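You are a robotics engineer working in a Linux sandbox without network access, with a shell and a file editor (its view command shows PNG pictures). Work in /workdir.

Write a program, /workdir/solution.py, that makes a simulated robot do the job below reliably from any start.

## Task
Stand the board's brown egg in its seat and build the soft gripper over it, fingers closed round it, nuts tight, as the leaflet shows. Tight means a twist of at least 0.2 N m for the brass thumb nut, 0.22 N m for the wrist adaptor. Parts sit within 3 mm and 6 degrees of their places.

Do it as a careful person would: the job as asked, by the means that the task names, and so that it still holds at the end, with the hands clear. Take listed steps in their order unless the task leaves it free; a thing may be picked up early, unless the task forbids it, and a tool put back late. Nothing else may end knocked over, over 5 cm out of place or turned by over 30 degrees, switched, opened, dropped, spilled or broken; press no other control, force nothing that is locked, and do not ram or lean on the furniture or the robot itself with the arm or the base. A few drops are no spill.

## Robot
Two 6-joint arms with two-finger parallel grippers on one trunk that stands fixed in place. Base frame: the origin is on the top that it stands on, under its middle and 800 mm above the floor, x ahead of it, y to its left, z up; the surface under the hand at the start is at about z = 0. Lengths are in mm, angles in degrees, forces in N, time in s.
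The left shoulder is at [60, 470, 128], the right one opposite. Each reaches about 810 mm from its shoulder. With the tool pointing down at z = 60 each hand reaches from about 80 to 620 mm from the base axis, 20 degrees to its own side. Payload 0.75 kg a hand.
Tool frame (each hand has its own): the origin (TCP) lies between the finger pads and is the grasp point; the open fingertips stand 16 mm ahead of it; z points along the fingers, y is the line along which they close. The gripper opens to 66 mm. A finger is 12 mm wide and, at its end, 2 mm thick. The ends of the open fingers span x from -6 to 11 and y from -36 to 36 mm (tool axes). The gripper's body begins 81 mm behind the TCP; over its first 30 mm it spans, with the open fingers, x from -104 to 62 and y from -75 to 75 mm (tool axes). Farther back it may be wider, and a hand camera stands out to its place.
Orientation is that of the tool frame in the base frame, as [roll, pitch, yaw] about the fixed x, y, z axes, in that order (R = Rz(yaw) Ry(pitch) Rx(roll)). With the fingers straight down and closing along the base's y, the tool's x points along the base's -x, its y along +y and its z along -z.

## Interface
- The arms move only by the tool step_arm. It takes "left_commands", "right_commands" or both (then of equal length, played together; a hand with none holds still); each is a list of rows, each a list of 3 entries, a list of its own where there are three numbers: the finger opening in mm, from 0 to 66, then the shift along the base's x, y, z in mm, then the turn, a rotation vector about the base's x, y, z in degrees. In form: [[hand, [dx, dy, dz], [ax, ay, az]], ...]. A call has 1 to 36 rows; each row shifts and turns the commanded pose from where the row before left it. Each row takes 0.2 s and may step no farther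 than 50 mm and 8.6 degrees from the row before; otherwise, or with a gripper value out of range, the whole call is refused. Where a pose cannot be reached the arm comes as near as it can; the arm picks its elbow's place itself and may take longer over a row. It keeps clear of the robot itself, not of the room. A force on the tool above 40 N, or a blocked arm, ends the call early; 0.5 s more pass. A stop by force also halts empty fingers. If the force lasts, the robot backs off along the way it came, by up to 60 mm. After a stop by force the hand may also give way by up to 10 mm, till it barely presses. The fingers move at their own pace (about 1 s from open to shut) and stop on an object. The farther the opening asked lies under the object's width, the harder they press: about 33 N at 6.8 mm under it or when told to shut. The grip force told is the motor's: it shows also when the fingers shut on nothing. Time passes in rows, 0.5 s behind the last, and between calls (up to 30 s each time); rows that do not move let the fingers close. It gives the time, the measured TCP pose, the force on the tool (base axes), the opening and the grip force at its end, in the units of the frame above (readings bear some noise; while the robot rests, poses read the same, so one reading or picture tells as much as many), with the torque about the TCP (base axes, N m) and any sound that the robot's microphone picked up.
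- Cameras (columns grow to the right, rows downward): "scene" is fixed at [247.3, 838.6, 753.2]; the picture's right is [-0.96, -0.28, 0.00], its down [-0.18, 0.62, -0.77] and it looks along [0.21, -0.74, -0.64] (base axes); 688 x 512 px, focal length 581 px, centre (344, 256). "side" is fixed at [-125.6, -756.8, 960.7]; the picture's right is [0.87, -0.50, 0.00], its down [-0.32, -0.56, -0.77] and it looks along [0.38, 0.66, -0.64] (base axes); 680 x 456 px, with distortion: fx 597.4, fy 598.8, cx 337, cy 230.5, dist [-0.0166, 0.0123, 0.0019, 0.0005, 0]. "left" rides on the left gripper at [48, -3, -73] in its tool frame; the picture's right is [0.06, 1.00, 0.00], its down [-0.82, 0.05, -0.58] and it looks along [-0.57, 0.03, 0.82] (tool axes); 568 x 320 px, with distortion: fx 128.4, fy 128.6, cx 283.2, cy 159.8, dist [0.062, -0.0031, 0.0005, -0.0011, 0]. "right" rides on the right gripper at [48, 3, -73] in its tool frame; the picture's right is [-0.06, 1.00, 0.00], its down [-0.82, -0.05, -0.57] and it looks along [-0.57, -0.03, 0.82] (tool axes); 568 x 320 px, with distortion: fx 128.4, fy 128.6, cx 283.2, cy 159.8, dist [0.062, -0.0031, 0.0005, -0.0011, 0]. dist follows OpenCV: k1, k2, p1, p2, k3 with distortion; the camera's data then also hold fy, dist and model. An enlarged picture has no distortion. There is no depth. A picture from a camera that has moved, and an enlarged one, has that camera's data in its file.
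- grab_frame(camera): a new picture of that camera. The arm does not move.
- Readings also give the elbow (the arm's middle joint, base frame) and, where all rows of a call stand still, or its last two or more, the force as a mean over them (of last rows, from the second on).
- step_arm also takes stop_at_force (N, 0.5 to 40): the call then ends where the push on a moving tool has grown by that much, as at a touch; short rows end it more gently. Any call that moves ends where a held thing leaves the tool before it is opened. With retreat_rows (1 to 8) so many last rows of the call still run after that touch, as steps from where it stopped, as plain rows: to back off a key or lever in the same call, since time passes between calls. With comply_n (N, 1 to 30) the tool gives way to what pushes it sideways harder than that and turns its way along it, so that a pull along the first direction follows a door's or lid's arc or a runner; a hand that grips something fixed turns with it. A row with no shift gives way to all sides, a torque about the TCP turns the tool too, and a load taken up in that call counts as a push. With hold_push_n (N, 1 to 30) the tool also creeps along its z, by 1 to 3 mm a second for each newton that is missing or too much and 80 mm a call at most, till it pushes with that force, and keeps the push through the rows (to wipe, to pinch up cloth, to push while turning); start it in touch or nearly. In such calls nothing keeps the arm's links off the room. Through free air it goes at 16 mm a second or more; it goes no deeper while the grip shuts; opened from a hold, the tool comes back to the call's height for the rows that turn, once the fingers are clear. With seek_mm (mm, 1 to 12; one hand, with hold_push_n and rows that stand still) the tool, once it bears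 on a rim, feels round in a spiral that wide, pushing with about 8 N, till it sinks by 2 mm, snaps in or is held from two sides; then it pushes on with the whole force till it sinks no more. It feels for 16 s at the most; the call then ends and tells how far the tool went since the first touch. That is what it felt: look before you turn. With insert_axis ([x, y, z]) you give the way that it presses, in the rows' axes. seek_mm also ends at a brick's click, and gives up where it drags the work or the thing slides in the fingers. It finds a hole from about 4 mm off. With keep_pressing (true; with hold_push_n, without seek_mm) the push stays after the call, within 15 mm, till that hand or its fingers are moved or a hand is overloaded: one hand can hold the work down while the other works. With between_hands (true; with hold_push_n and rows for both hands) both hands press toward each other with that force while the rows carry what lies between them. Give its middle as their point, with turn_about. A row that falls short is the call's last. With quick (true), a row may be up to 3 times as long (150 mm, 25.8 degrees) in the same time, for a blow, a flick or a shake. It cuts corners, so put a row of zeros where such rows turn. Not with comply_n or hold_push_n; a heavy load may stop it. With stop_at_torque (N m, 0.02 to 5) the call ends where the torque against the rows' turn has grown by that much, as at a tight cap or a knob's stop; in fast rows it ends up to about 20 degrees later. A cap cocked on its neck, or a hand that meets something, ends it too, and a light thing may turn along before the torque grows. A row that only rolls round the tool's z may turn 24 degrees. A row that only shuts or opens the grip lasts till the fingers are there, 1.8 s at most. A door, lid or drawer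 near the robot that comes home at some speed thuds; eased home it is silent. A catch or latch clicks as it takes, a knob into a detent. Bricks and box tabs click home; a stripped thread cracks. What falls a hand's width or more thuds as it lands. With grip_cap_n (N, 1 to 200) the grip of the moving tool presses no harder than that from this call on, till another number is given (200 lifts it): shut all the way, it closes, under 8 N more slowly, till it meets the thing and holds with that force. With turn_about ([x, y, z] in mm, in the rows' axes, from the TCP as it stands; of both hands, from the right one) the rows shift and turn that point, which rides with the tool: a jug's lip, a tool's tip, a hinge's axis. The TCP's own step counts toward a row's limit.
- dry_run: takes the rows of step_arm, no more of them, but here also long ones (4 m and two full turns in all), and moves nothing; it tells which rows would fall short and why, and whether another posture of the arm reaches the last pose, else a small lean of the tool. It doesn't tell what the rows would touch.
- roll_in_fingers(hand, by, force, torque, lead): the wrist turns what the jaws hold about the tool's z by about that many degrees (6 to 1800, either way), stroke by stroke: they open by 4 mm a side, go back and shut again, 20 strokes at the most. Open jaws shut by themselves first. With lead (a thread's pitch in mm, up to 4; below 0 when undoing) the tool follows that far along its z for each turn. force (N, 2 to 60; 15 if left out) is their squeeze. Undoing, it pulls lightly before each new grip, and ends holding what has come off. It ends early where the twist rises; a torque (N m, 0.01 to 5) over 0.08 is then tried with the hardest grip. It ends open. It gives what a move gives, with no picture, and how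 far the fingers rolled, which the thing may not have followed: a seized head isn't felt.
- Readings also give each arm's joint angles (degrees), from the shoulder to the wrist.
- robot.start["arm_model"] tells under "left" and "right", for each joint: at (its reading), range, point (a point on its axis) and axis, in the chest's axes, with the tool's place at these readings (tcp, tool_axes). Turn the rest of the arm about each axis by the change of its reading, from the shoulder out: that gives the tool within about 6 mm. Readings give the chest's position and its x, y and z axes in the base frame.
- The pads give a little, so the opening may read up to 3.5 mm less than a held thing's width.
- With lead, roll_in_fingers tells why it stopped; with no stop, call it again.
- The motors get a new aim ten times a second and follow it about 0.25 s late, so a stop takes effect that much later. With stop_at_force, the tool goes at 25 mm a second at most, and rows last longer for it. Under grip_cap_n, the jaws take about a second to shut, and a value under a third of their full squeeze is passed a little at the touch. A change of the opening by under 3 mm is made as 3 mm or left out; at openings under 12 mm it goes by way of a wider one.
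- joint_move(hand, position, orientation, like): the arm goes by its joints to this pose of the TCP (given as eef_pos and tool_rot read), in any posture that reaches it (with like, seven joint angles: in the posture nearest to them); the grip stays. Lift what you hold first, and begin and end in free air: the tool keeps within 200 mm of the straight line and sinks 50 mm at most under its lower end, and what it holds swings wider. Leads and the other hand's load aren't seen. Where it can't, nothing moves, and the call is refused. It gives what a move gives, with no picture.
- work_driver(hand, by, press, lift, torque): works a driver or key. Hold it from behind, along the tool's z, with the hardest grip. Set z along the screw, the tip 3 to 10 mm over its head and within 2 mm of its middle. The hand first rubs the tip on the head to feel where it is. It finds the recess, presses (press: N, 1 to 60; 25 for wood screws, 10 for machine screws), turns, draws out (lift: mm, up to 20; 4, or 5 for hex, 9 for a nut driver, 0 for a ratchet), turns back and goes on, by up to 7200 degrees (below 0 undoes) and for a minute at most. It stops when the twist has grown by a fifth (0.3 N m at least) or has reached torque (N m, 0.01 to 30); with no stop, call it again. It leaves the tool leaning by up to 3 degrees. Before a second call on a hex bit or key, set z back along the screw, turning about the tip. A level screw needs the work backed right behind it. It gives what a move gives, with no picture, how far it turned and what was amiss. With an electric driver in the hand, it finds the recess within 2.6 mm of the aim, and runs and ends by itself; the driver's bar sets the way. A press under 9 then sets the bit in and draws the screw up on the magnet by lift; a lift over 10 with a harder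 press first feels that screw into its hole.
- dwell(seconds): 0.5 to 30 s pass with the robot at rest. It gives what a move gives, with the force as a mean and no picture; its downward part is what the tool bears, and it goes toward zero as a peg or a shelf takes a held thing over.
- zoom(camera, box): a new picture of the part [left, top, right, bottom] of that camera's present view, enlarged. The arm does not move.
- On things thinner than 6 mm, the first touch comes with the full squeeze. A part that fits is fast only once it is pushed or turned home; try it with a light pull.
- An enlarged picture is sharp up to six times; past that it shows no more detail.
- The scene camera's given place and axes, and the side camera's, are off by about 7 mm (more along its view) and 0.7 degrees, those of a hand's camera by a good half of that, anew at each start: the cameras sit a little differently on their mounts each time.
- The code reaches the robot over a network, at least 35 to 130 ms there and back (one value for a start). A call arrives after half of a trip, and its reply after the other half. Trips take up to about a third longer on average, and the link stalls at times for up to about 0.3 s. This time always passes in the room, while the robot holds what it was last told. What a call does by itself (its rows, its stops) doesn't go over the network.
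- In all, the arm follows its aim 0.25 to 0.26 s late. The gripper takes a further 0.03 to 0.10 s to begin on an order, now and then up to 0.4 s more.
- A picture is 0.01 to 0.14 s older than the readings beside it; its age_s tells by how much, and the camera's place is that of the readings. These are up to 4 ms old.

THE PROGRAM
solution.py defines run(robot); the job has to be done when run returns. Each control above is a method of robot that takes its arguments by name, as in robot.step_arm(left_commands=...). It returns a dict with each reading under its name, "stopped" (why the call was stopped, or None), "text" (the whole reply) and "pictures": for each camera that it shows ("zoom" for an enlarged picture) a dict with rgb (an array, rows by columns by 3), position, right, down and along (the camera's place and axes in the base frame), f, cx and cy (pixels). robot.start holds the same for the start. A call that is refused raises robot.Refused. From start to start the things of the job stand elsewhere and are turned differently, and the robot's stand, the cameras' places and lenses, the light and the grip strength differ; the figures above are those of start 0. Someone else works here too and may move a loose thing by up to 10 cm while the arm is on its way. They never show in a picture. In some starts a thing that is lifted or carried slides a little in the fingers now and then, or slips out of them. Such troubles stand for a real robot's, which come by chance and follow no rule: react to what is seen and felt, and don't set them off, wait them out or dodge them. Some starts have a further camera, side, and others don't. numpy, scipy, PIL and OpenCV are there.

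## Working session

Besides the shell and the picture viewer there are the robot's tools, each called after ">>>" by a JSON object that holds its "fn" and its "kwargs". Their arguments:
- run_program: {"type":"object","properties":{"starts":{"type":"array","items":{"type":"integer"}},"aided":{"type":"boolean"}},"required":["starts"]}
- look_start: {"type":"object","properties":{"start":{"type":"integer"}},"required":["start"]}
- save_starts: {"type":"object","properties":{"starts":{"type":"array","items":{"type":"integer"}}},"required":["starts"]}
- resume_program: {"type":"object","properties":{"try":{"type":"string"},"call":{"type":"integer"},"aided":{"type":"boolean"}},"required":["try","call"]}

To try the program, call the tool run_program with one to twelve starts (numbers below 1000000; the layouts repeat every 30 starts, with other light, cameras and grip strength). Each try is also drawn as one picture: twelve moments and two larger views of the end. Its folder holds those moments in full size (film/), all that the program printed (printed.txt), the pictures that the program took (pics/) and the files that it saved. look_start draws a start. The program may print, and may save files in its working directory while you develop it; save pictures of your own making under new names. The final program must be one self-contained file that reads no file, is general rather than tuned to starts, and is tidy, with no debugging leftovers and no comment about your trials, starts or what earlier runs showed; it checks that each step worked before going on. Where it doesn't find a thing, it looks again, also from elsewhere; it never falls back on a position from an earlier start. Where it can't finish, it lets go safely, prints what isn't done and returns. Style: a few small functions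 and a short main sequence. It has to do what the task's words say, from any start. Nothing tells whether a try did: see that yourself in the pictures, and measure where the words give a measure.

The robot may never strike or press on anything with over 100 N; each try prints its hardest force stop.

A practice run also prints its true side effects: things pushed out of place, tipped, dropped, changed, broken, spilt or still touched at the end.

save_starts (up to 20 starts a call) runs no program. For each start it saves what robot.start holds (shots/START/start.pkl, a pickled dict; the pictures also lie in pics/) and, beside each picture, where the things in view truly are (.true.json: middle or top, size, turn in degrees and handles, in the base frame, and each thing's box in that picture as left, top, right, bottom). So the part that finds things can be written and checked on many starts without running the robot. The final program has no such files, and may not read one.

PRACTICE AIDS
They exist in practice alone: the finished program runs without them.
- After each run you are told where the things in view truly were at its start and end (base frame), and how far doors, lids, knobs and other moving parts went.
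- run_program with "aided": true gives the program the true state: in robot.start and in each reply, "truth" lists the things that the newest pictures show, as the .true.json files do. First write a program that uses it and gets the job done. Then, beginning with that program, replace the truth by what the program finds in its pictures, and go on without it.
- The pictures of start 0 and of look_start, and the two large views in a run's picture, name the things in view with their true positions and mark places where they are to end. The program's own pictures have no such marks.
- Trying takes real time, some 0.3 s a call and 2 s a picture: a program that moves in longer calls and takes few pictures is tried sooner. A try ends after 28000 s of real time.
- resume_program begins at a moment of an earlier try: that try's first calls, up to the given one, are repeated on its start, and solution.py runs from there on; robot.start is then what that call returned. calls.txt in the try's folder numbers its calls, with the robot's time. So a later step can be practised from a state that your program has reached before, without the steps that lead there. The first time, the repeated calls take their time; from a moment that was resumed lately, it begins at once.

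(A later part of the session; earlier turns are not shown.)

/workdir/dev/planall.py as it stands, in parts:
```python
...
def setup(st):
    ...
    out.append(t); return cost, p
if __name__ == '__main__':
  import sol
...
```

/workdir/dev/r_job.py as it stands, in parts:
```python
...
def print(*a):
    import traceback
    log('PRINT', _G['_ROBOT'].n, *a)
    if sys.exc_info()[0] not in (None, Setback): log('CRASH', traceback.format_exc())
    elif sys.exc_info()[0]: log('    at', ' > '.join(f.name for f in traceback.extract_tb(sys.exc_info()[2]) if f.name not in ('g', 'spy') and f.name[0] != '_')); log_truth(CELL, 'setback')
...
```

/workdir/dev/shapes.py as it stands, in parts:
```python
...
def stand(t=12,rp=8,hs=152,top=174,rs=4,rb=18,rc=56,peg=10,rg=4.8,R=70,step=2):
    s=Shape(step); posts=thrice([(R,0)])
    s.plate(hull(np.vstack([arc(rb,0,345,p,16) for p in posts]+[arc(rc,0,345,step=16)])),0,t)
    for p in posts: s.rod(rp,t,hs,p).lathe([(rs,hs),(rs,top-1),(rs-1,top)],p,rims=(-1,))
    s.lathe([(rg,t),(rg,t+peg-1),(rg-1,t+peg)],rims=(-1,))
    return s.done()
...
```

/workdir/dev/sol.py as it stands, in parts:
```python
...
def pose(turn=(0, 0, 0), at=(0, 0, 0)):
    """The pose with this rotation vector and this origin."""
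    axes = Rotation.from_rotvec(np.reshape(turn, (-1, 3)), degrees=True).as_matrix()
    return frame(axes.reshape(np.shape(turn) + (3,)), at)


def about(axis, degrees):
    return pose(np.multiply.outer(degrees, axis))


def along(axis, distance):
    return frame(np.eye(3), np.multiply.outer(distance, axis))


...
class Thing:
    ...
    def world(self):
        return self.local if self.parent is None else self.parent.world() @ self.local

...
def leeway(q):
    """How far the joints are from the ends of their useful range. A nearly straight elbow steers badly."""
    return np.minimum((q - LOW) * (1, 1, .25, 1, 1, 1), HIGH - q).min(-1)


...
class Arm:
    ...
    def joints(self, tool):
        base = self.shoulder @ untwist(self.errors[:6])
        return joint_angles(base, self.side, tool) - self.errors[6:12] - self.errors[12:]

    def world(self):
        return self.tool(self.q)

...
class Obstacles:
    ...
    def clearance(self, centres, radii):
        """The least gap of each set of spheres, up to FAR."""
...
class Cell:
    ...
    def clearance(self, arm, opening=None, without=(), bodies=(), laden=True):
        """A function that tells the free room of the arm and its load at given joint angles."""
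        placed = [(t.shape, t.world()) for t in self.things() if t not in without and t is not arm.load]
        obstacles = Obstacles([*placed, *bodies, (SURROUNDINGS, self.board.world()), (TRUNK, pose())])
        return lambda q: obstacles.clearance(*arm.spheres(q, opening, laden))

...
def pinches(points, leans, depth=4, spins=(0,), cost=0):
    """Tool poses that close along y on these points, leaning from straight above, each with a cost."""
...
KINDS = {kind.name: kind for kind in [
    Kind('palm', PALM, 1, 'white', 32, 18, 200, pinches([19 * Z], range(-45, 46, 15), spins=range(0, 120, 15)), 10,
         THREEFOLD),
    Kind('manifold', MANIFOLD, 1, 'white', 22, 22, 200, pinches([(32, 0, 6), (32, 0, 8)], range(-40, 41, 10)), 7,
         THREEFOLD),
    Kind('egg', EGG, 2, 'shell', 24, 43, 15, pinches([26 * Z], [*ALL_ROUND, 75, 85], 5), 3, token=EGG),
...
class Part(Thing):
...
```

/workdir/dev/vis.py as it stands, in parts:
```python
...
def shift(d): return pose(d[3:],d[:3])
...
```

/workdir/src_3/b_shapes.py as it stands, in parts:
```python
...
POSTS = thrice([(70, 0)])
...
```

```bash
cd /workdir/dev; export OMP_NUM_THREADS=1; sed -n '/^def palm_shape/,/^$/p;/^def manifold_shape/,/^$/p' ../src/b_shapes.py; cat > tab.py <<'EOF'
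from planall import *
def scene(st, shift=(0,0,0)):
    c = setup(st); c.parts = c.parts[:3]; c.stand.local = pose(shift[2]*Z, (*shift[:2], 0))
    def put(name, base, T):
        p = Part(c, KINDS[name], base.world() @ T); p.parent, p.local, p.placed = base, T, True; return p
    put('seat', c.stand, along(Z,12)); put('egg', c.stand, along(Z,31.7)); palm = put('palm', c.stand, along(Z,152))
    for post in POSTS: put('nut', c.stand, pose(at=(*post,160)))
    return c, palm
slot = pose(at=np.array([(90, 0, 8.7), (69, 0, 8.7), (52,0,8.7), (40, 0, 8.7)]))
if __name__ == '__main__':
  c, palm = scene(11); arm = c.arms[1]; p = c.parts[0]
  W = palm.world() @ about(Z,60) @ slot
  for h in (7, 10, 12, 26):
    for lean in (35,40,45,50,55):
        grip = pinches([h*Z], [lean])[0][0][0]
        q = arm.joints(W @ grip)
        print(h, lean, 'z', (W[0]@grip)[:3,2].round(1).tolist(), 'q3', q[:,2], 'lee', leeway(q), 'room', [c.clearance(arm, o, [p], laden=False)(q).round(1).tolist() for o in ((18, 27, 32, 38) if h < 16 else (7, 14, 32))])
EOF
python3 tab.py
```

```text
def palm_shape():
    shape, tine = Shape(1.5), np.array([(32, -16), (56, -16), (56, -10.5), (52, -6.5), (28.8, -6.5)])
    fork = turned(np.vstack([tine, tine[::-1] * (1, -1)]), 60)
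    shape.rim(thrice(np.vstack([arc(12, -90, 90, (70, 0), 20), arc(35.8, 19.6, 33.4), fork,
                                arc(35.8, 86.6, 100.4)])), 0, 8).block(arc(28.8), 0, 8, 'white')
    for a, post in zip((0, 120, 240), POSTS):
        shape.block(turned([*arc(12, -90, 90, (70, 0), 45), (0, 12), (0, -12)], a), 0, 8, 'white')
        shape.hole(4.6, 8, 1, post)
        for side in (1, -1):
            shape.block(turned(np.r_[tine[1:4], [(15, -6.5), (15, -16)]] * (1, side), a + 60), 0, 8, 'white')
    return shape.rod(9, 8, 32, 'white').pin(4, 32, 58).done(6)

def manifold_shape():
    shape = Shape(1.5).block(arc(22), 0, 12, 'white').hole(4.8, 12, 1)
    shape.rim(thrice(np.vstack([arc(11, -90, 90, (40, 0), 20), arc(22, 30, 90, step=15)])), 0, 12)
    for a in (0, 120, 240):
        shape.block(turned([*arc(11, -90, 90, (40, 0), 45), (0, 11), (0, -11)], a), 0, 12, 'white')
        shape.hole(5.1, 12, 1, turned((40, 0), a))
    return shape.done()

7 35 z [0.3, 0.5, -0.8] q3 [11. 27. 42. 49.] lee [-3.  1.  5.  6.] room [[0.9, 7.1, 2.8, 2.8], [0.9, 7.1, 2.8, 2.8], [0.9, 7.1, 2.8, 2.8], [0.9, 7.1, 3.0, 3.0]]
7 40 z [0.3, 0.6, -0.8] q3 [25. 43. 53. 58.] lee [0. 5. 7. 9.] room [[-7.7, 7.4, 2.4, 2.4], [-7.7, 7.4, 2.4, 2.4], [-7.7, 7.4, 2.4, 2.4], [-7.7, 7.4, 3.0, 3.0]]
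7 45 z [0.4, 0.6, -0.7] q3 [42. 54. 61. 66.] lee [ 5.  8. 10. 11.] room [[-4.7, 7.1, 2.1, 2.1], [-4.7, 7.3, 2.1, 2.1], [-4.7, 7.3, 2.1, 2.1], [-4.7, 7.3, 3.0, 3.0]]
7 50 z [0.4, 0.7, -0.6] q3 [52. 62. 68. 73.] lee [ 7. 10. 11. 12.] room [[-7.4, 5.1, 1.8, 1.8], [-7.4, 6.3, 1.8, 1.8], [-7.4, 6.3, 1.8, 1.8], [-7.4, 6.3, 3.0, 3.0]]
7 55 z [0.4, 0.7, -0.6] q3 [60. 68. 74. 78.] lee [ 9. 11. 10.  9.] room [[-5.9, 4.5, -5.2, -5.2], [-5.9, 5.4, -5.2, -5.2], [-5.9, 5.4, -5.2, -5.2], [-5.9, 5.4, -5.2, -5.2]]
10 35 z [0.3, 0.5, -0.8] q3 [11. 25. 41. 48.] lee [-3.  0.  4.  6.] room [[2.3, 8.9, 5.8, 5.8], [2.3, 8.9, 5.8, 5.8], [2.3, 8.9, 5.8, 5.8], [2.3, 8.9, 5.8, 5.8]]
10 40 z [0.3, 0.6, -0.8] q3 [23. 42. 52. 58.] lee [-0.  5.  7.  9.] room [[-6.6, 8.2, 5.4, 5.4], [-6.6, 8.2, 5.4, 5.4], [-6.6, 8.2, 5.4, 5.4], [-6.6, 8.2, 5.4, 5.4]]
10 45 z [0.4, 0.6, -0.7] q3 [41. 53. 61. 65.] lee [ 5.  8.  9. 11.] room [[-4.7, 7.8, 5.1, 4.4], [-4.7, 7.8, 5.1, 5.1], [-4.7, 7.8, 5.1, 5.1], [-4.7, 7.8, 5.1, 5.1]]
10 50 z [0.4, 0.7, -0.6] q3 [52. 61. 68. 72.] lee [ 7. 10. 11. 12.] room [[-7.4, 5.1, 4.8, 4.4], [-7.4, 8.3, 4.8, 4.8], [-7.4, 8.3, 4.8, 4.8], [-7.4, 7.8, 4.8, 4.8]]
10 55 z [0.4, 0.7, -0.6] q3 [59. 68. 74. 78.] lee [ 9. 11. 11.  9.] room [[-5.9, 4.5, -2.2, -2.2], [-5.9, 7.3, -2.2, -2.2], [-5.9, 7.3, -2.2, -2.2], [-5.9, 5.7, -2.2, -2.2]]
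12 35 z [0.3, 0.5, -0.8] q3 [11. 23. 40. 47.] lee [-3.  0.  4.  6.] room [[4.0, 10.4, 7.8, 6.5], [4.0, 10.4, 7.8, 7.8], [4.0, 10.4, 7.8, 7.8], [4.0, 10.4, 7.8, 7.8]]
12 40 z [0.3, 0.6, -0.8] q3 [21. 42. 52. 57.] lee [-1.  5.  7.  9.] room [[-5.2, 10.2, 7.4, 5.5], [-5.2, 10.2, 7.4, 7.4], [-5.2, 10.2, 7.4, 7.4], [-5.2, 10.2, 7.4, 7.4]]
12 45 z [0.4, 0.6, -0.7] q3 [41. 53. 60. 65.] lee [ 4.  7.  9. 11.] room [[-4.7, 9.5, 6.4, 5.0], [-4.7, 9.5, 7.1, 7.1], [-4.7, 9.5, 7.1, 7.1], [-4.7, 9.5, 7.1, 7.1]]
12 50 z [0.4, 0.7, -0.6] q3 [51. 61. 68. 72.] lee [ 7.  9. 11. 12.] room [[-6.0, 7.0, 5.7, 4.4], [-6.0, 9.0, 6.8, 6.8], [-6.0, 9.0, 6.8, 6.8], [-6.0, 7.8, 6.8, 6.8]]
12 55 z [0.4, 0.7, -0.6] q3 [59. 68. 74. 78.] lee [ 9. 11. 11. 10.] room [[-5.9, 4.5, -0.2, -0.2], [-5.9, 7.3, -0.2, -0.2], [-5.9, 7.3, -0.2, -0.2], [-5.9, 7.3, -0.2, -0.2]]
26 35 z [0.3, 0.5, -0.8] q3 [11. 11. 35. 43.] lee [-3. -3.  3.  5.] room [[13.0, 18.9, 13.2, 7.4], [13.0, 20.7, 15.0, 9.9], [13.0, 20.8, 20.0, 17.6]]
26 40 z [0.3, 0.6, -0.8] q3 [11. 37. 48. 54.] lee [-3.  4.  6.  8.] room [[5.7, 15.6, 9.3, 6.0], [5.7, 17.4, 11.1, 8.4], [5.7, 19.1, 18.5, 15.4]]
26 45 z [0.4, 0.6, -0.7] q3 [36. 50. 58. 63.] lee [ 3.  7.  9. 10.] room [[0.5, 10.5, 5.8, 3.7], [0.5, 12.4, 9.2, 6.7], [0.5, 15.6, 17.0, 13.9]]
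26 50 z [0.4, 0.7, -0.6] q3 [48. 58. 65. 70.] lee [ 6.  9. 11. 12.] room [[-2.5, 5.9, 5.2, 3.9], [-2.5, 8.3, 7.7, 7.3], [-2.5, 13.9, 15.8, 11.7]]
26 55 z [0.4, 0.7, -0.6] q3 [57. 66. 72. 76.] lee [ 8. 11. 12. 12.] room [[-1.1, 4.0, 4.4, 3.8], [-1.1, 7.4, 7.7, 7.2], [-1.1, 13.8, 12.5, 11.1]]
```

```bash
cd /workdir; awk '/^FIT nut 1/{p=1} /^FIT nut 3/{p=0} p' runs/047_start100/log.txt | grep -v "see .* \(stand\|palm\|board\) True\|identify" | cut -c1-250 | head -64; grep TRUTH runs/047_start100/log.txt | head -4 | cut -c1-250
```

```text
FIT nut 1
easiest calls 216-216 t 276 cpu 1.7 nut [-63.  132.4   6.9] tilt 1 left theta 20 tilt 21 rest None
   see 222 left nut True score 0.83 seen 166 sur 3 step [-0.4  1.3  0.5  3.8 -0.7 -0. ] doubt [1.6 1.6 1.5 2.5 2.5 0.1]
confirm nut calls 216-222 t 284 cpu 3.0 [-62.8 133.1   7.7] tilt 0
easiest calls 222-222 t 284 cpu 0.6 nut [-62.8 133.1   7.7] tilt 0 left theta 20 tilt 20 rest None
   see 226 left nut True score 0.83 seen 151 sur 1 step [ 0.2 -1.1  0.3 -0.2  0.2  0. ] doubt [1.  1.1 1.  0.7 0.7 0.1]
   see 231 left nut True score 0.79 seen 191 sur 4 step [-0.1 -0.2 -0.2 -1.3 -0.2 -0. ] doubt [0.3 0.3 1.  0.7 0.7 0.1]
    pinch 233-235 [-1.4 -0.9 -0.5 -0.8 -0.8  0.2] w 24.3 q [ 38.6  -4.6 137.1  29.1  40.7  92.5]
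pick nut calls 222-235 t 301 cpu 1.3 back 50 width 24.3 off [-0.7 -0.3 -0.9 -1.  -0.6 -0.2]
   see 239 left nut True score 0.78 seen 167 sur 1 step [-0.3 -0.2 -0.5 -1.8  1.3 -0. ] doubt [0.5 1.3 1.2 3.9 2.2 0. ]
draw_out calls 235-239 t 303 cpu 0.6 
   see 242 left nut True score 0.84 seen 143 sur 1 step [ 0.1 -0.1 -0.2 -0.8 -0.5 -0. ] doubt [0.2 0.2 1.  0.9 0.9 0. ]
   see 245 left nut True score 0.85 seen 151 sur 1 step [ 0.1 -0.1 -0.1 -0.6 -0.4  0. ] doubt [0.1 0.2 0.9 0.7 0.7 0. ]
bring calls 239-247 t 310 cpu 1.4 
    holds 247 False short 16.0 misfit 16.1 mm 0.4 deg
   see 248 left nut True score 0.82 seen 173 sur 2 step [ 0.2  0.2 -0.1  0.6 -0.8  0. ] doubt [0.1 0.2 0.8 0.7 0.6 0. ]
   see 249 scene nut None  step [] doubt [0.3 0.5 0.9 0.7 0.6 0.1]
   see 250 side nut True score 0.84 seen 88 sur 4 step [ 0.  -0.   1.5  0.5 -0.1  0. ] doubt [0.3 0.6 0.9 0.7 0.6 0.1]
   see 254 left nut True score 0.83 seen 171 sur 0 step [ 0.  -0.1 -0.1 -0.3 -0.1  0. ] doubt [0.1 0.1 0.4 0.6 0.5 0. ]
   see 255 scene nut None  step [] doubt [0.3 0.4 0.5 0.6 0.6 0.1]
   see 256 side nut True score 0.83 seen 88 sur 1 step [ 0.   0.1  0.2  0.6 -0.   0. ] doubt [0.3 0.5 0.5 0.6 0.6 0.1]
   see 261 left nut True score 0.83 seen 171 sur 0 step [-0.  -0.1 -0.1 -0.5  0.  -0. ] doubt [0.1 0.1 0.3 0.5 0.5 0. ]
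   see 262 scene nut None  step [] doubt [0.3 0.4 0.5 0.6 0.5 0.1]
   see 263 side nut True score 0.83 seen 87 sur 3 step [ 0.1  0.1  0.4  0.6 -0.1  0. ] doubt [0.3 0.5 0.5 0.6 0.5 0.1]
    align 247-263 [ 0.3  0.1  1.   0.7 -0.5  0.6] doubt [0.2 0.2 0.2 0.5 0.5 0.1]
    enter True 0.1,0.1,-0.6|-0  0.2,0.2,-4.0|0  0.1,0.3,-4.0|-2  0.1,0.4,-6.8|0
    press 268 2 {} went [-0.2 -0.3 -2.7] err [-0.2  0.   7.6  0.4 -0.5  0.8] F [ 3.9 -4.3  6.1] mean [4.91, -5.51, 4.68] w 24.3 t 1.8 
    press 269 2 {} went [-0.  -0.   0.1] err [-0.2  0.   7.7  0.4 -0.5  0.8] F [ 5.2 -5.9  4.6] mean [5.51, -5.88, 5.02] w 24.3 t 1.7 
   see 270 left nut True score 0.83 seen 177 sur 3 step [ 0.  -0.1 -0.2 -1.4  0.2  0. ] doubt [0.1 0.1 0.3 0.5 0.5 0. ]
    holds 270 True short 7.4 misfit 7.4 mm 0.7 deg
insert calls 247-270 t 325 cpu 3.3 
release calls 270-276 t 331 cpu 0.1 
    stroke left worth 40.0 lean 0 angle 300
    stroke right worth 0.8 lean 40 angle 38
   see 280 left nut True score 0.84 seen 211 sur 4 step [ 0.1  0.2 -0.7 -2.  -0.2  0. ] doubt [0.4 0.4 1.6 1.  1.  0.2]
   see 285 left nut True score 0.83 seen 215 sur 7 step [-0.2  0.2  0.7 -0.5 -0.2  0.1] doubt [0.2 0.3 0.9 0.6 0.6 0.1]
   see 290 left nut True score 0.86 seen 125 sur 3 step [-0.1 -0.1 -0.8 -0.1 -0.1 -0. ] doubt [0.2 0.3 0.7 0.5 0.5 0.1]
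    wind 293 t 346 [0.3,-1.9,5.8 F-7,8,0 T0.04/0.04 w24.6] -> [-1.8,-1.1,5.3 F-0,-0,1 T0.14/0.14 w24.3] tilt 0.7 stand [-0.5 -0.6  0.1] h 166.8 
    wind 294 t 348 [-1.8,-1.1,5.3 F-0,-0,1 T0.14/0.14 w24.3] -> [-1.4,1.1,5.0 F-5,4,0 T0.11/0.11 w24.3] tilt 1.1 stand [-0.5 -0.6  0.1] h 166.8 
    wind 295 t 351 [-1.4,1.1,5.0 F-5,4,0 T0.11/0.11 w24.3] -> [0.4,1.6,4.4 F9,-10,4 T0.14/0.13 w24.3] tilt 0.9 stand [-0.5 -0.6  0.1] h 166.8 
    wind 296 t 354 [0.4,1.6,4.4 F9,-10,4 T0.14/0.13 w24.3] -> [1.2,0.0,4.3 F-9,8,1 T0.11/0.11 w24.3] tilt 1.8 stand [-0.5 -0.6  0.1] h 166.8 
   see 299 left nut True score 0.86 seen 124 sur 1 step [-0.1 -0.1 -0.2 -0.2 -0.2 -0. ] doubt [0.2 0.3 0.8 0.5 0.5 0.1]
    wind 302 t 366 [-0.1,-1.1,5.4 F4,-4,-0 T-0.05/-0.05 w24.3] -> [-1.8,-0.7,5.4 F-4,5,-0 T0.11/0.11 w24.3] tilt 0.7 stand [-0.6 -0.6  0. ] h 165.7 
    wind 303 t 369 [-1.8,-0.7,5.4 F-4,5,-0 T0.11/0.11 w24.3] -> [-1.4,1.1,5.3 F-2,3,-1 T0.13/0.13 w24.3] tilt 1.0 stand [-0.6 -0.6  0. ] h 165.7 
    wind 304 t 371 [-1.4,1.1,5.3 F-2,3,-1 T0.13/0.13 w24.3] -> [0.3,0.9,4.9 F6,-7,6 T0.13/0.12 w24.3] tilt 0.4 stand [-0.6 -0.6  0. ] h 165.7 
    wind 305 t 374 [0.3,0.9,4.9 F6,-7,6 T0.13/0.12 w24.3] -> [1.0,-0.5,4.4 F-9,8,0 T0.15/0.15 w24.3] tilt 1.5 stand [-0.6 -0.6  0. ] h 165.7 
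   see 308 left nut True score 0.86 seen 124 sur 0 step [-0.  -0.1 -0.2 -0.2 -0.  -0. ] doubt [0.2 0.3 0.7 0.5 0.5 0.1]
    wind 311 t 386 [-0.0,-0.5,6.6 F3,-2,-0 T-0.04/-0.04 w24.3] -> [-0.8,-0.6,6.5 F-10,11,-2 T0.10/0.10 w24.3] tilt 1.5 stand [-0.5 -0.7  0. ] h 164.7 
    wind 312 t 389 [-0.8,-0.6,6.5 F-10,11,-2 T0.10/0.10 w24.3] -> [-0.0,-0.5,6.0 F4,-6,1 T0.15/0.14 w24.3] tilt 0.5 stand [-0.5 -0.7  0. ] h 164.7 
    wind 313 t 391 [-0.0,-0.5,6.0 F4,-6,1 T0.15/0.14 w24.3] -> [0.6,-0.5,5.9 F10,-10,4 T0.16/0.15 w24.3] tilt 0.9 stand [-0.5 -0.7  0. ] h 164.7 
    wind 314 t 394 [0.6,-0.5,5.9 F10,-10,4 T0.16/0.15 w24.3] -> [0.7,-0.6,5.6 F-7,7,-1 T0.07/0.07 w24.3] tilt 1.3 stand [-0.5 -0.7  0. ] h 164.7 
   see 317 left nut True score 0.86 seen 124 sur 1 step [ 0.1 -0.  -0.2 -0.2 -0.  -0. ] doubt [0.2 0.3 0.7 0.5 0.5 0.1]
    wind 320 t 407 [0.6,-2.3,7.2 F8,-9,3 T-0.09/-0.09 w24.3] -> [-2.1,-1.0,7.1 F-3,2,-0 T0.12/0.12 w24.3] tilt 0.6 stand [-0.3 -0.8 -0.1] h 163.6 
    wind 321 t 409 [-2.1,-1.0,7.1 F-3,2,-0 T0.12/0.12 w24.3] -> [-2.4,1.5,7.0 F6,-6,3 T0.15/0.14 w24.3] tilt 0.6 stand [-0.3 -0.8 -0.1] h 163.6 
    wind 322 t 412 [-2.4,1.5,7.0 F6,-6,3 T0.15/0.14 w24.3] -> [0.1,2.0,6.7 F4,-5,2 T0.11/0.10 w24.3] tilt 0.3 stand [-0.3 -0.8 -0.1] h 163.6 
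    wind 323 t 415 [0.1,2.0,6.7 F4,-5,2 T0.11/0.10 w24.3] -> [1.3,0.0,6.3 F-8,8,0 T0.08/0.08 w24.3] tilt 0.9 stand [-0.3 -0.8 -0.1] h 163.6 
   see 326 left nut True score 0.85 seen 124 sur 0 step [-0.1 -0.1 -0.  -0.1 -0.1 -0. ] doubt [0.2 0.3 0.7 0.5 0.5 0.1]
    wind 329 t 427 [0.7,-2.4,5.3 F6,-6,-0 T-0.11/-0.11 w24.6] -> [-2.9,-1.2,5.4 F-4,5,-2 T0.12/0.12 w24.6] tilt 0.7 stand [-0.4 -0.7 -0.2] h 162.7 
    wind 330 t 430 [-2.9,-1.2,5.4 F-4,5,-2 T0.12/0.12 w24.6] -> [-2.4,2.0,5.2 F6,-7,4 T0.13/0.13 w24.6] tilt 0.8 stand [-0.4 -0.7 -0.2] h 162.7 
    wind 331 t 432 [-2.4,2.0,5.2 F6,-7,4 T0.13/0.13 w24.6] -> [0.6,2.3,4.7 F7,-7,4 T0.15/0.14 w24.3] tilt 0.3 stand [-0.4 -0.7 -0.2] h 162.7 
    wind 332 t 435 [0.6,2.3,4.7 F7,-7,4 T0.15/0.14 w24.3] -> [1.8,-0.1,4.4 F-9,10,-1 T0.12/0.12 w24.3] tilt 1.2 stand [-0.4 -0.7 -0.2] h 162.7 
   see 335 left nut True score 0.85 seen 123 sur 0 step [ 0.1  0.1 -0.  -0.  -0.2  0. ] doubt [0.2 0.3 0.7 0.5 0.5 0.1]
    wind 338 t 446 [0.4,-2.0,5.9 F1,-1,-0 T-0.10/-0.10 w24.3] -> [-2.6,-0.9,6.1 F-3,3,1 T0.10/0.10 w24.3] tilt 0.1 stand [-0.5 -0.6 -0.1] h 161.7 
    wind 339 t 449 [-2.6,-0.9,6.1 F-3,3,1 T0.10/0.10 w24.3] -> [-1.8,1.6,5.6 F-3,2,2 T0.12/0.12 w24.3] tilt 0.8 stand [-0.5 -0.6 -0.1] h 161.7 
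    TRUTH inspect seat [-16, -16, 49] y-60 t0; stand [326, 99, 110] y-90 t0
    TRUTH inspect seat [-16, -16, 49] y-61 t0; egg [-16, -16, 83] y-62 t1; stand [327, 99, 110] y-90 t0
    TRUTH inspect seat [-16, -16, 49] y-61 t0; egg [-16, -16, 83] y-62 t1; palm [-24, -4, 203] y30 t0; stand [327, 99, 110] y-90 t0
    TRUTH setback seat [0, -27, 52] y-18 t3; egg [-1, -25, 86] y-18 t2; palm [-14, -16, 206] y73 t3; nut [50, 28, 190] y-161 t3; stand [370, 61, 112] y-47 t3
```

```bash
cd /workdir; awk '/^    wind 339/{p=1} /^FIT nut 2/{p=0} p' runs/047_start100/log.txt | grep -v "identify" | cut -c1-220 | head -44; sed -n '355,365p' runs/047_start100/calls.txt
```

```text
    wind 339 t 449 [-2.6,-0.9,6.1 F-3,3,1 T0.10/0.10 w24.3] -> [-1.8,1.6,5.6 F-3,2,2 T0.12/0.12 w24.3] tilt 0.8 stand [-0.5 -0.6 -0.1] h 161.7 
    wind 340 t 451 [-1.8,1.6,5.6 F-3,2,2 T0.12/0.12 w24.3] -> [0.6,1.9,4.7 F5,-4,2 T0.12/0.11 w24.3] tilt 0.5 stand [-0.5 -0.6 -0.1] h 161.7 
    wind 341 t 454 [0.6,1.9,4.7 F5,-4,2 T0.12/0.11 w24.3] -> [1.6,-0.0,4.2 F-4,3,1 T0.12/0.12 w24.3] tilt 0.9 stand [-0.5 -0.6 -0.1] h 161.7 
   see 344 left palm True score 0.24 seen 314 sur 5 / score 0.35 seen 328 sur 12 / score 0.74 seen 343 sur 2 step [ 9.8 -6.3  0.1 -0.  -0.1 -7.9] doubt [0.8 0.8 0.7 0.2 0.2 0.3]
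   see 344 left stand True score 0.83 seen 185 sur 0 step [-0.2  0.7  0.2 -0.1 -0.2  0. ] doubt [2.7 2.7 1.1 0.6 0.6 1.9]
   see 344 left nut True score 0.86 seen 143 sur 1 step [ 0.4 -0.2 -0.3  0.3 -0.  -0. ] doubt [0.6 0.4 1.1 0.5 0.5 0.1]
    wind 351 t 472 [1.0,-2.3,3.9 F4,-6,-0 T-0.05/-0.05 w25.0] -> [-1.0,0.5,4.1 F-2,3,1 T0.13/0.13 w25.0] tilt 0.4 stand [ 5.6 -4.7 -7.5] h 160.9 
    wind 352 t 475 [-1.0,0.5,4.1 F-2,3,1 T0.13/0.13 w25.0] -> [-0.4,1.8,3.4 F-7,9,0 T0.10/0.10 w24.6] tilt 1.2 stand [ 5.6 -4.7 -7.5] h 160.9 
    wind 353 t 477 [-0.4,1.8,3.4 F-7,9,0 T0.10/0.10 w24.6] -> [0.9,2.0,2.8 F6,-8,6 T0.15/0.14 w24.6] tilt 1.0 stand [ 5.6 -4.7 -7.5] h 160.9 
    wind 354 t 480 [0.9,2.0,2.8 F6,-8,6 T0.15/0.14 w24.6] -> [1.1,0.9,2.5 F-10,10,0 T0.13/0.13 w24.6] tilt 1.8 stand [ 5.6 -4.7 -7.5] h 160.9 
   see 357 left palm True score 0.79 seen 379 sur 6 step [ 1.6 -0.5 -0.  -0.2 -0.1 -0.6] doubt [1.1 1.1 0.9 0.3 0.3 0.4]
   see 357 left stand True score 0.77 seen 206 sur 3 step [ 0.7  0.2  0.9 -0.  -0.  -0.2] doubt [0.8 0.7 0.7 0.2 0.2 0.2]
   see 357 left nut True score 0.84 seen 125 sur 11 step [ 0.3 -0.2 -1.7  0.1  0.1 -0. ] doubt [0.3 0.3 0.8 0.5 0.5 0.1]
    wind 360 t 491 [1.6,-2.9,5.7 F6,-6,0 T0.05/0.05 w24.3] -> [-0.9,0.8,5.9 F-4,3,0 T0.26/0.26 w24.3] tilt 0.4 stand [ 8.2 -3.9 -7.3] h 158.6 
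    wind 361 t 494 [-0.9,0.8,5.9 F-4,3,0 T0.26/0.26 w24.3] -> [-4.1,3.7,6.2 F-11,14,-2 T0.30/0.30 w23.7] tilt 1.4 stand [ 8.2 -3.9 -7.3] h 158.6 
   KEY 362 stopped in row 6 (left hand) the held thing left the tool; the commanded pose is now the measured one
   send 362 left 10 rows from [49.4 31.9 48.1  0.4 99.2  5.4] to [ 50.2  29.6  52.   -0.9  94.8 -69. ] miss [-1.1  1.4 -2.3  0.9  2.4 31.7] F [ 2.4 -2.   1.4] stopped in row 6 (left hand): the held thing left the tool; t
    wind 362 t 496 [-4.1,3.7,6.2 F-11,14,-2 T0.30/0.30 w23.7] -> [2.1,7.2,5.4 F2,-2,1 T-0.11/-0.11 w0.0] tilt 0.5 stand [ 8.2 -3.9 -7.3] h 158.6 (left hand): the held thing left the tool; the comman
    tighten 365 False [2.2,7.2,5.4 F2,-3,1 T0.07/0.07 w0.0] [2.3,7.3,5.4 F3,-2,2 T0.07/0.07 w0.0] [2.5,7.4,5.4 F2,-3,1 T0.10/0.10 w0.0]
    wind 366 t 501 [2.5,7.4,5.4 F2,-3,1 T0.10/0.10 w0.0] -> [7.7,4.8,2.9 F6,-4,3 T0.09/0.09 w0.0] tilt 0.1 stand [ 8.2 -3.9 -7.3] h 158.6 
   see 369 left palm False score 0.21 seen 367 sur 8 / score 0.26 seen 430 sur 10 / score 0.30 seen 277 sur 19 step [-4.2 19.2  0.6  2.   8.3 -1.1] doubt [0.9 0.8 0.8 0.2 0.2 0.3]
   see 369 left stand False score 0.24 seen 158 sur 4 / score 0.25 seen 160 sur 1 / score 0.24 seen 159 sur 1 step [-0.2 -1.3 -0.2  0.   0.6  1.2] doubt [1.2 1.2 0.9 0.2 0.2 0.3]
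   see 369 left nut False score 0.18 seen 81 sur 1 step [0.  0.7 0.1 0.  0.  0.1] doubt [0.9 0.9 1.1 0.5 0.5 0.3]
    lead 370 left bearing [6.3] F [  4.1 -14.6   6. ] q [ 50.8  29.9  50.8   1.4  96.4 155.4]
    lead 371 left bearing [10.2] F [ -0.7 -14.7   8.2] q [ 50.5  29.7  50.9   1.6  96.2 154.4]
    lead 372 left bearing [8.4] F [-11.1  -2.5   1.5] q [ 49.5  29.7  50.8   0.9  96.7 154.1]
    lead 373 left bearing [6.7] F [-14.6   1.9   2.2] q [ 49.4  30.   50.4   0.1  96.6 154.3]
screw nut calls 276-375 SETBACK the fingers missed the nut
PRINT 375 Once more: the fingers missed the nut.
    at fit > screw > pinch > pinch
    TRUTH setback seat [0, -27, 52] y-18 t3; egg [-1, -25, 86] y-18 t2; palm [-14, -16, 206] y73 t3; nut [50, 28, 190] y-161 t3; stand [370, 61, 112] y-47 t3
   see 376 scene board True score 0.78 seen 492 sur 5 step [-2.9  3.1 -0.2 -0.2  0.   0.7] doubt [2.1 2.4 0.8 0.2 0.2 1.1]
   see 377 side board True score 0.80 seen 406 sur 3 step [ 0.7 -0.4 -0.7  0.1  0.   0. ] doubt [0.5 0.6 0.6 0.1 0.1 0.1]
   see 378 scene palm False score 0.27 seen 402 sur 0 / score 0.30 seen 406 sur 4 / score 0.47 seen 361 sur 25 / score 0.41 seen 386 sur 2 step [ 32.5 -32.7   3.5  -2.8  -0.1  -3.3] doubt [0.7 0.6 0.6 0.2 0.2 0.3]
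   see 378 scene stand False score 0.21 seen 339 sur 5 / score 0.24 seen 342 sur 16 / score 0.40 seen 363 sur 22 / score 0.43 seen 348 sur 12 step [30.6 18.9  0.4 -3.1 -2.7 -8.7] doubt [0.9 0.8 0.6 0.1 0.1 0.3]
   see 379 side palm False score 0.33 seen 347 sur 0 / score 0.33 seen 345 sur 2 / score 0.45 seen 348 sur 22 / score 0.41 seen 377 sur 3 step [ 44.3 -34.7   4.    4.5  -0.4   0.4] doubt [0.6 0.8 0.6 0.2 0.2 0.3]
   see 379 side stand None score 0.44 seen 162 sur 15 / score 0.55 seen 168 sur 5 / score 0.54 seen 168 sur 1 / score 0.54 seen 168 sur 1 step [ 4.4 -2.2 -0.2  0.9 -0.4 -2.5] doubt [0.8 0.9 0.6 0.1 0.1 0.3]
recover calls 375-383 t 530 cpu 9.5 
   see 385 left board True score 0.71 seen 221 sur 1 step [ 0.1 -0.6  0.3 -0.1 -0.1 -0.1] doubt [1.2 1.2 0.9 0.2 0.2 0.2]
   see 385 left palm False score 0.26 seen 274 sur 11 / score 0.27 seen 275 sur 5 / score 0.48 seen 248 sur 28 step [ 46.1 -40.7  -0.5  -2.    0.4  -2. ] doubt [0.6 0.7 0.6 0.2 0.2 0.3]
   see 385 left stand None score 0.25 seen 46 sur 1 / score 0.28 seen 51 sur 2 step [ 0.3  3.6  0.   0.  -0.  -0.1] doubt [0.8 0.9 0.6 0.1 0.1 0.3]
   see 388 left board True score 0.76 seen 203 sur 2 step [ 0.7 -1.1  0.2 -0.1 -0.   0.1] doubt [1.2 1.  0.8 0.1 0.2 0.2]
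   see 388 left palm False score 0.36 seen 172 sur 1 / score 0.37 seen 171 sur 2 / score 0.47 seen 194 sur 11 step [33.4  4.7 -2.9  0.6 -2.  -0.5] doubt [0.6 0.7 0.6 0.2 0.2 0.3]
   see 388 left stand False score 0.36 seen 67 sur 5 / score 0.41 seen 68 sur 2 step [-3.   0.9 -0.1  0.   0.   0.8] doubt [0.8 0.8 0.6 0.1 0.1 0.3]
355 481.0 s step_arm
356 485.9 s step_arm
357 486.0 s zoom
358 487.2 s step_arm
359 488.2 s step_arm
360 490.7 s step_arm
361 494.1 s step_arm
362 496.1 s step_arm
363 496.9 s step_arm
364 497.7 s step_arm
365 498.4 s step_arm
```

```bash
cd /workdir; for s in 99 101 103 112 115 119 90 97; do echo "== $s"; grep -E "^    wind|^screw|tighten" runs/047_start$s/log.txt | awk '/wind/{match($0,/-> \[[^]]*\]/); x=substr($0,RSTART,RLENGTH); match(x,/\/[-0-9.]+/); t=substr(x,RSTART+2,RLENGTH-2); sub(/^0/,"",t); match($0,/stand \[[^]]*\]/); st=substr($0,RSTART+6,RLENGTH-6); if(!first) first=st; match($0,/ h [0-9.]+/); h=substr($0,RSTART+3,RLENGTH-3); line=line t ($0~/torque/?"!":"") " "} /tighten/{line=line ($3=="True"?"T ":"F ")} /^screw/{print $2, first, st, "h", h, line; line=""; first=""}' | sed 's/\. /   /g; s/  */ /g; s/ \./ /g' | cut -c1-240; done
```

```text
== 99
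nut [-1.7 0.5 -0.2] [-1.3 -0.6 0.6] h 159.8 14 14 14 10 11 10 10 12 08 10 11 12 11 12 07 13 09 10 12 09 12 11 13 14 12 11 06 15 11 17 13 14 11 12 11 09 25! T 
nut [0.9 0.5 0.7] [ 1.1 -0.4 0.8] h 159.5 10 09 07 05 13 08 13 08 11 09 11 07 10 06 12 12 11 11 11 16 10 08 08 10 12 10 10 09 20 18! T 
nut [1.5 1.1 0.8] [2.9 2.6 0.8] h 160.2 10 10 09 13 07 09 13 10 13 08 08 10 09 12 10 13 07 10 07 10 10 07 12 09 13 08 07 08 20 20! T 
adaptor [ 2.9 1.9 -0.6] [3.2 0.6 0.5] h 197.9 17 14 13 18 13 13 10 16 16 18 13 10 23 27! T 
== 101
nut [-1.5 1.3 -0.1] [ 0.7 -2.8 -0.4] h 159.9 06 08 04 10 09 15 13 12 08 11 06 12 09 13 09 14 09 15 07 16 13 13 09 16 13 13 12 12 07 15 09 09 10 12 11 10 06 09 11 13 10 13 10 14 22! T 
nut [ 1 0.2 -0.4] [ 1.9 -2.5 -0.3] h 159.9 10 09 08 04 12 09 07 12 06 09 09 05 07 07 10 13 10 07 13 12 10 11 06 08 09 09 07 14 14 20! T 
nut [ 1.2 -0.9 -0.8] [ 3.9 0.5 -0.5] h 160.1 11 12 12 12 16 13 15 11 10 13 09 14 12 12 14 12 11 13 13 09 09 13 09 10 13 10 21! T 
== 103
nut [ 0.6 -1.5 -0.2] [-0 -1.5 -0.3] h 160.1 11 10 09 12 09 10 10 10 09 07 08 09 11 10 06 04 10 11 05 06 13 04 05 09 08 09 09 10 16 19! T 
nut [-0.9 -0.7 -0.5] [-0.5 -1.4 -0.5] h 159.8 08 06 07 09 08 07 02 10 06 09 07 10 07 06 05 08 09 09 11 09 07 09 09 12 08 06 05 06 26! T 
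nut [-0.8 0.1 -0.7] [-1.4 -1.6 -1.2] h 159.8 08 07 14 12 05 07 06 07 06 05 07 03 11 10 04 09 09 04 08 07 09 08 09 11 10 10 05 10 27! T 
adaptor [-1.5 -2.2 -1.5] [-1.4 -2.5 -1.6] h 197.9 12 10 10 07 16 06 11 11 07 08 07 12 06 09 17 35! T 
== 112
nut [-0.4 0.5 -0.1] [ 10.4 -17.8 -17.4] h 159.8 10 17 16 11 11 12 09 17 09 12 12 11 10 18 16 19 13 17 10 14 10 12 13 14 14 16 11 17 09 11 12 18 12 14 10 15 10 18 12 14 11 11 14 16 13 11 14 21! T 
nut [ 12.2 -21 -18.9] [ 14.1 -19.8 -19.2] h 160.1 14 12 10 19 14 11 10 13 11 14 13 15 15 15 11 12 08 16 12 15 10 13 11 16 09 15 12 10 10 16 09 17 12 11 12 12 15 15 12 17 12 29! T 
nut [ 13 -21 -18.9] [ 13.9 -19.8 -19 ] h 160.6 13 12 08 15 09 12 07 13 11 08 16 10 12 08 12 13 08 11 16 11 13 12 09 11 13 13 12 09 12 24! T 
adaptor [ 10.2 -25.7 -20.4] [ 11.2 -24.8 -20.4] h 198.3 14 15 15 12 13 16 13 20 14 20 12 15 22 28! T 
== 115
nut [-0.4 0.1 0 ] [ 3.4 1.1 -0.6] h 159.8 17 15 12 14 08 14 13 14 15 15 15 13 13 14 16 16 17 11 12 16 12 17 18 15 14 14 28! T 
nut [ 1.7 0.8 -0.4] [ 1.7 -3.8 -0.1] h 159.5 12 21 11 16 11 16 13 20 12 16 12 15 13 16 09 13 14 16 10 12 11 12 11 15 09 17 13 12 03 16 13 16 23! T 
nut [ 3 -1.5 -0.4] [ 3.5 -1.5 -0.4] h 160.6 12 10 13 12 12 07 10 12 13 10 11 14 13 11 14 12 14 10 15 09 11 14 10 09 11 13 15 10 10 29! T 
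adaptor [ 3.4 -1.7 0 ] [ 4.9 -0.3 -0.2] h 197.4 12 13 15 15 14 12 12 15 14 16 12 16 15 14 08 15 12 22 30 32! T 
== 119
nut [-1.8 0.3 0.4] [-1.3 -0.9 1 ] h 159.4 13 14 09 14 11 12 10 13 14 13 11 20 09 11 14 15 08 15 11 14 11 13 11 11 12 12 08 15 12 12 09 17 25! T 
nut [-0.1 1.6 0.8] [ 0.7 -0.4 0.9] h 159.4 11 10 12 09 12 10 14 09 08 09 10 09 11 09 07 11 11 07 13 11 13 13 10 15 10 13 09 08 25! T 
nut [1 0.1 0.6] [1.7 0.3 0.5] h 160.3 07 11 09 11 09 11 10 08 06 08 08 15 11 09 10 11 10 12 12 10 06 07 13 11 10 11 11 12 06! T 
adaptor [ 1.4 -0.3 0.2] [ 1 -1.5 0.2] h 196.6 16 18 18 14 11 10 14 14 14 12 11 12 12 15 22! F 19 43! T 
== 90
nut [-1.5 0.1 0.2] [ 1.1 -3.8 -0.2] h 160.5 12 14 12 12 13 15 08 15 10 14 12 10 11 13 10 10 09 13 14 12 12 13 07 10 09 12 14 11 15 35! T 
nut [ 0.6 -1.4 -0.7] [ 1.8 -3.3 -0.9] h 160.1 08 15 13 10 09 09 11 09 11 09 15 08 10 11 12 15 07 08 11 15 09 09 07 08 05 10 10 08 09 25! T 
nut [ 1.5 -0.1 -1.2] [-3.2 -7.1 -6 ] h 160.0 10 09 12 13 10 11 13 14 07 08 14 10 09 12 11 10 09 06 05 13 08 10 08 13 10 46! T 
== 97
nut [-0.5 0.2 -0 ] [-0.3 -1.5 -0.4] h 159.1 06 13 09 15 05 14 08 11 05 11 10 13 10 13 09 11 11 10 11 14 11 15 09 08 14 12 22! F 32 24! F 50 40! F 21! T 
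nut [ 0 -0.5 -0.9] [-0.3 -0.9 -0.7] h 159.2 08 07 06 12 11 07 07 11 09 11 09 11 05 05 08 07 07 08 06 09 07 06 07 11 09 10 10 08 22! T 
nut [-0.4 0.3 -0.6] [-1.7 -1.2 -2.3] h 159.9 08 11 08 12 14 06 13 08 08 05 10 11 07 09 07 07 11 02 07 07 10 04 07 09 09 08 11 11 15 13! T 
adaptor [-30.5 -5.5 0.3] [-30.6 -5.1 -0.1] h 200.6 07! F 08 05! F 06! F 03 06 10 05 08 38! F 11! F 09! F 12 04 10 09 13 09 03! F 09! F 03 07 27! T 
adaptor [-29.5 -3.6 -0.2] [-29.5 -3.6 -0.2] h 202.2 29! T 
adaptor [-29.5 -3.7 -0.2] [-29.5 -3.7 -0.2] h 202.2 22! T 
```

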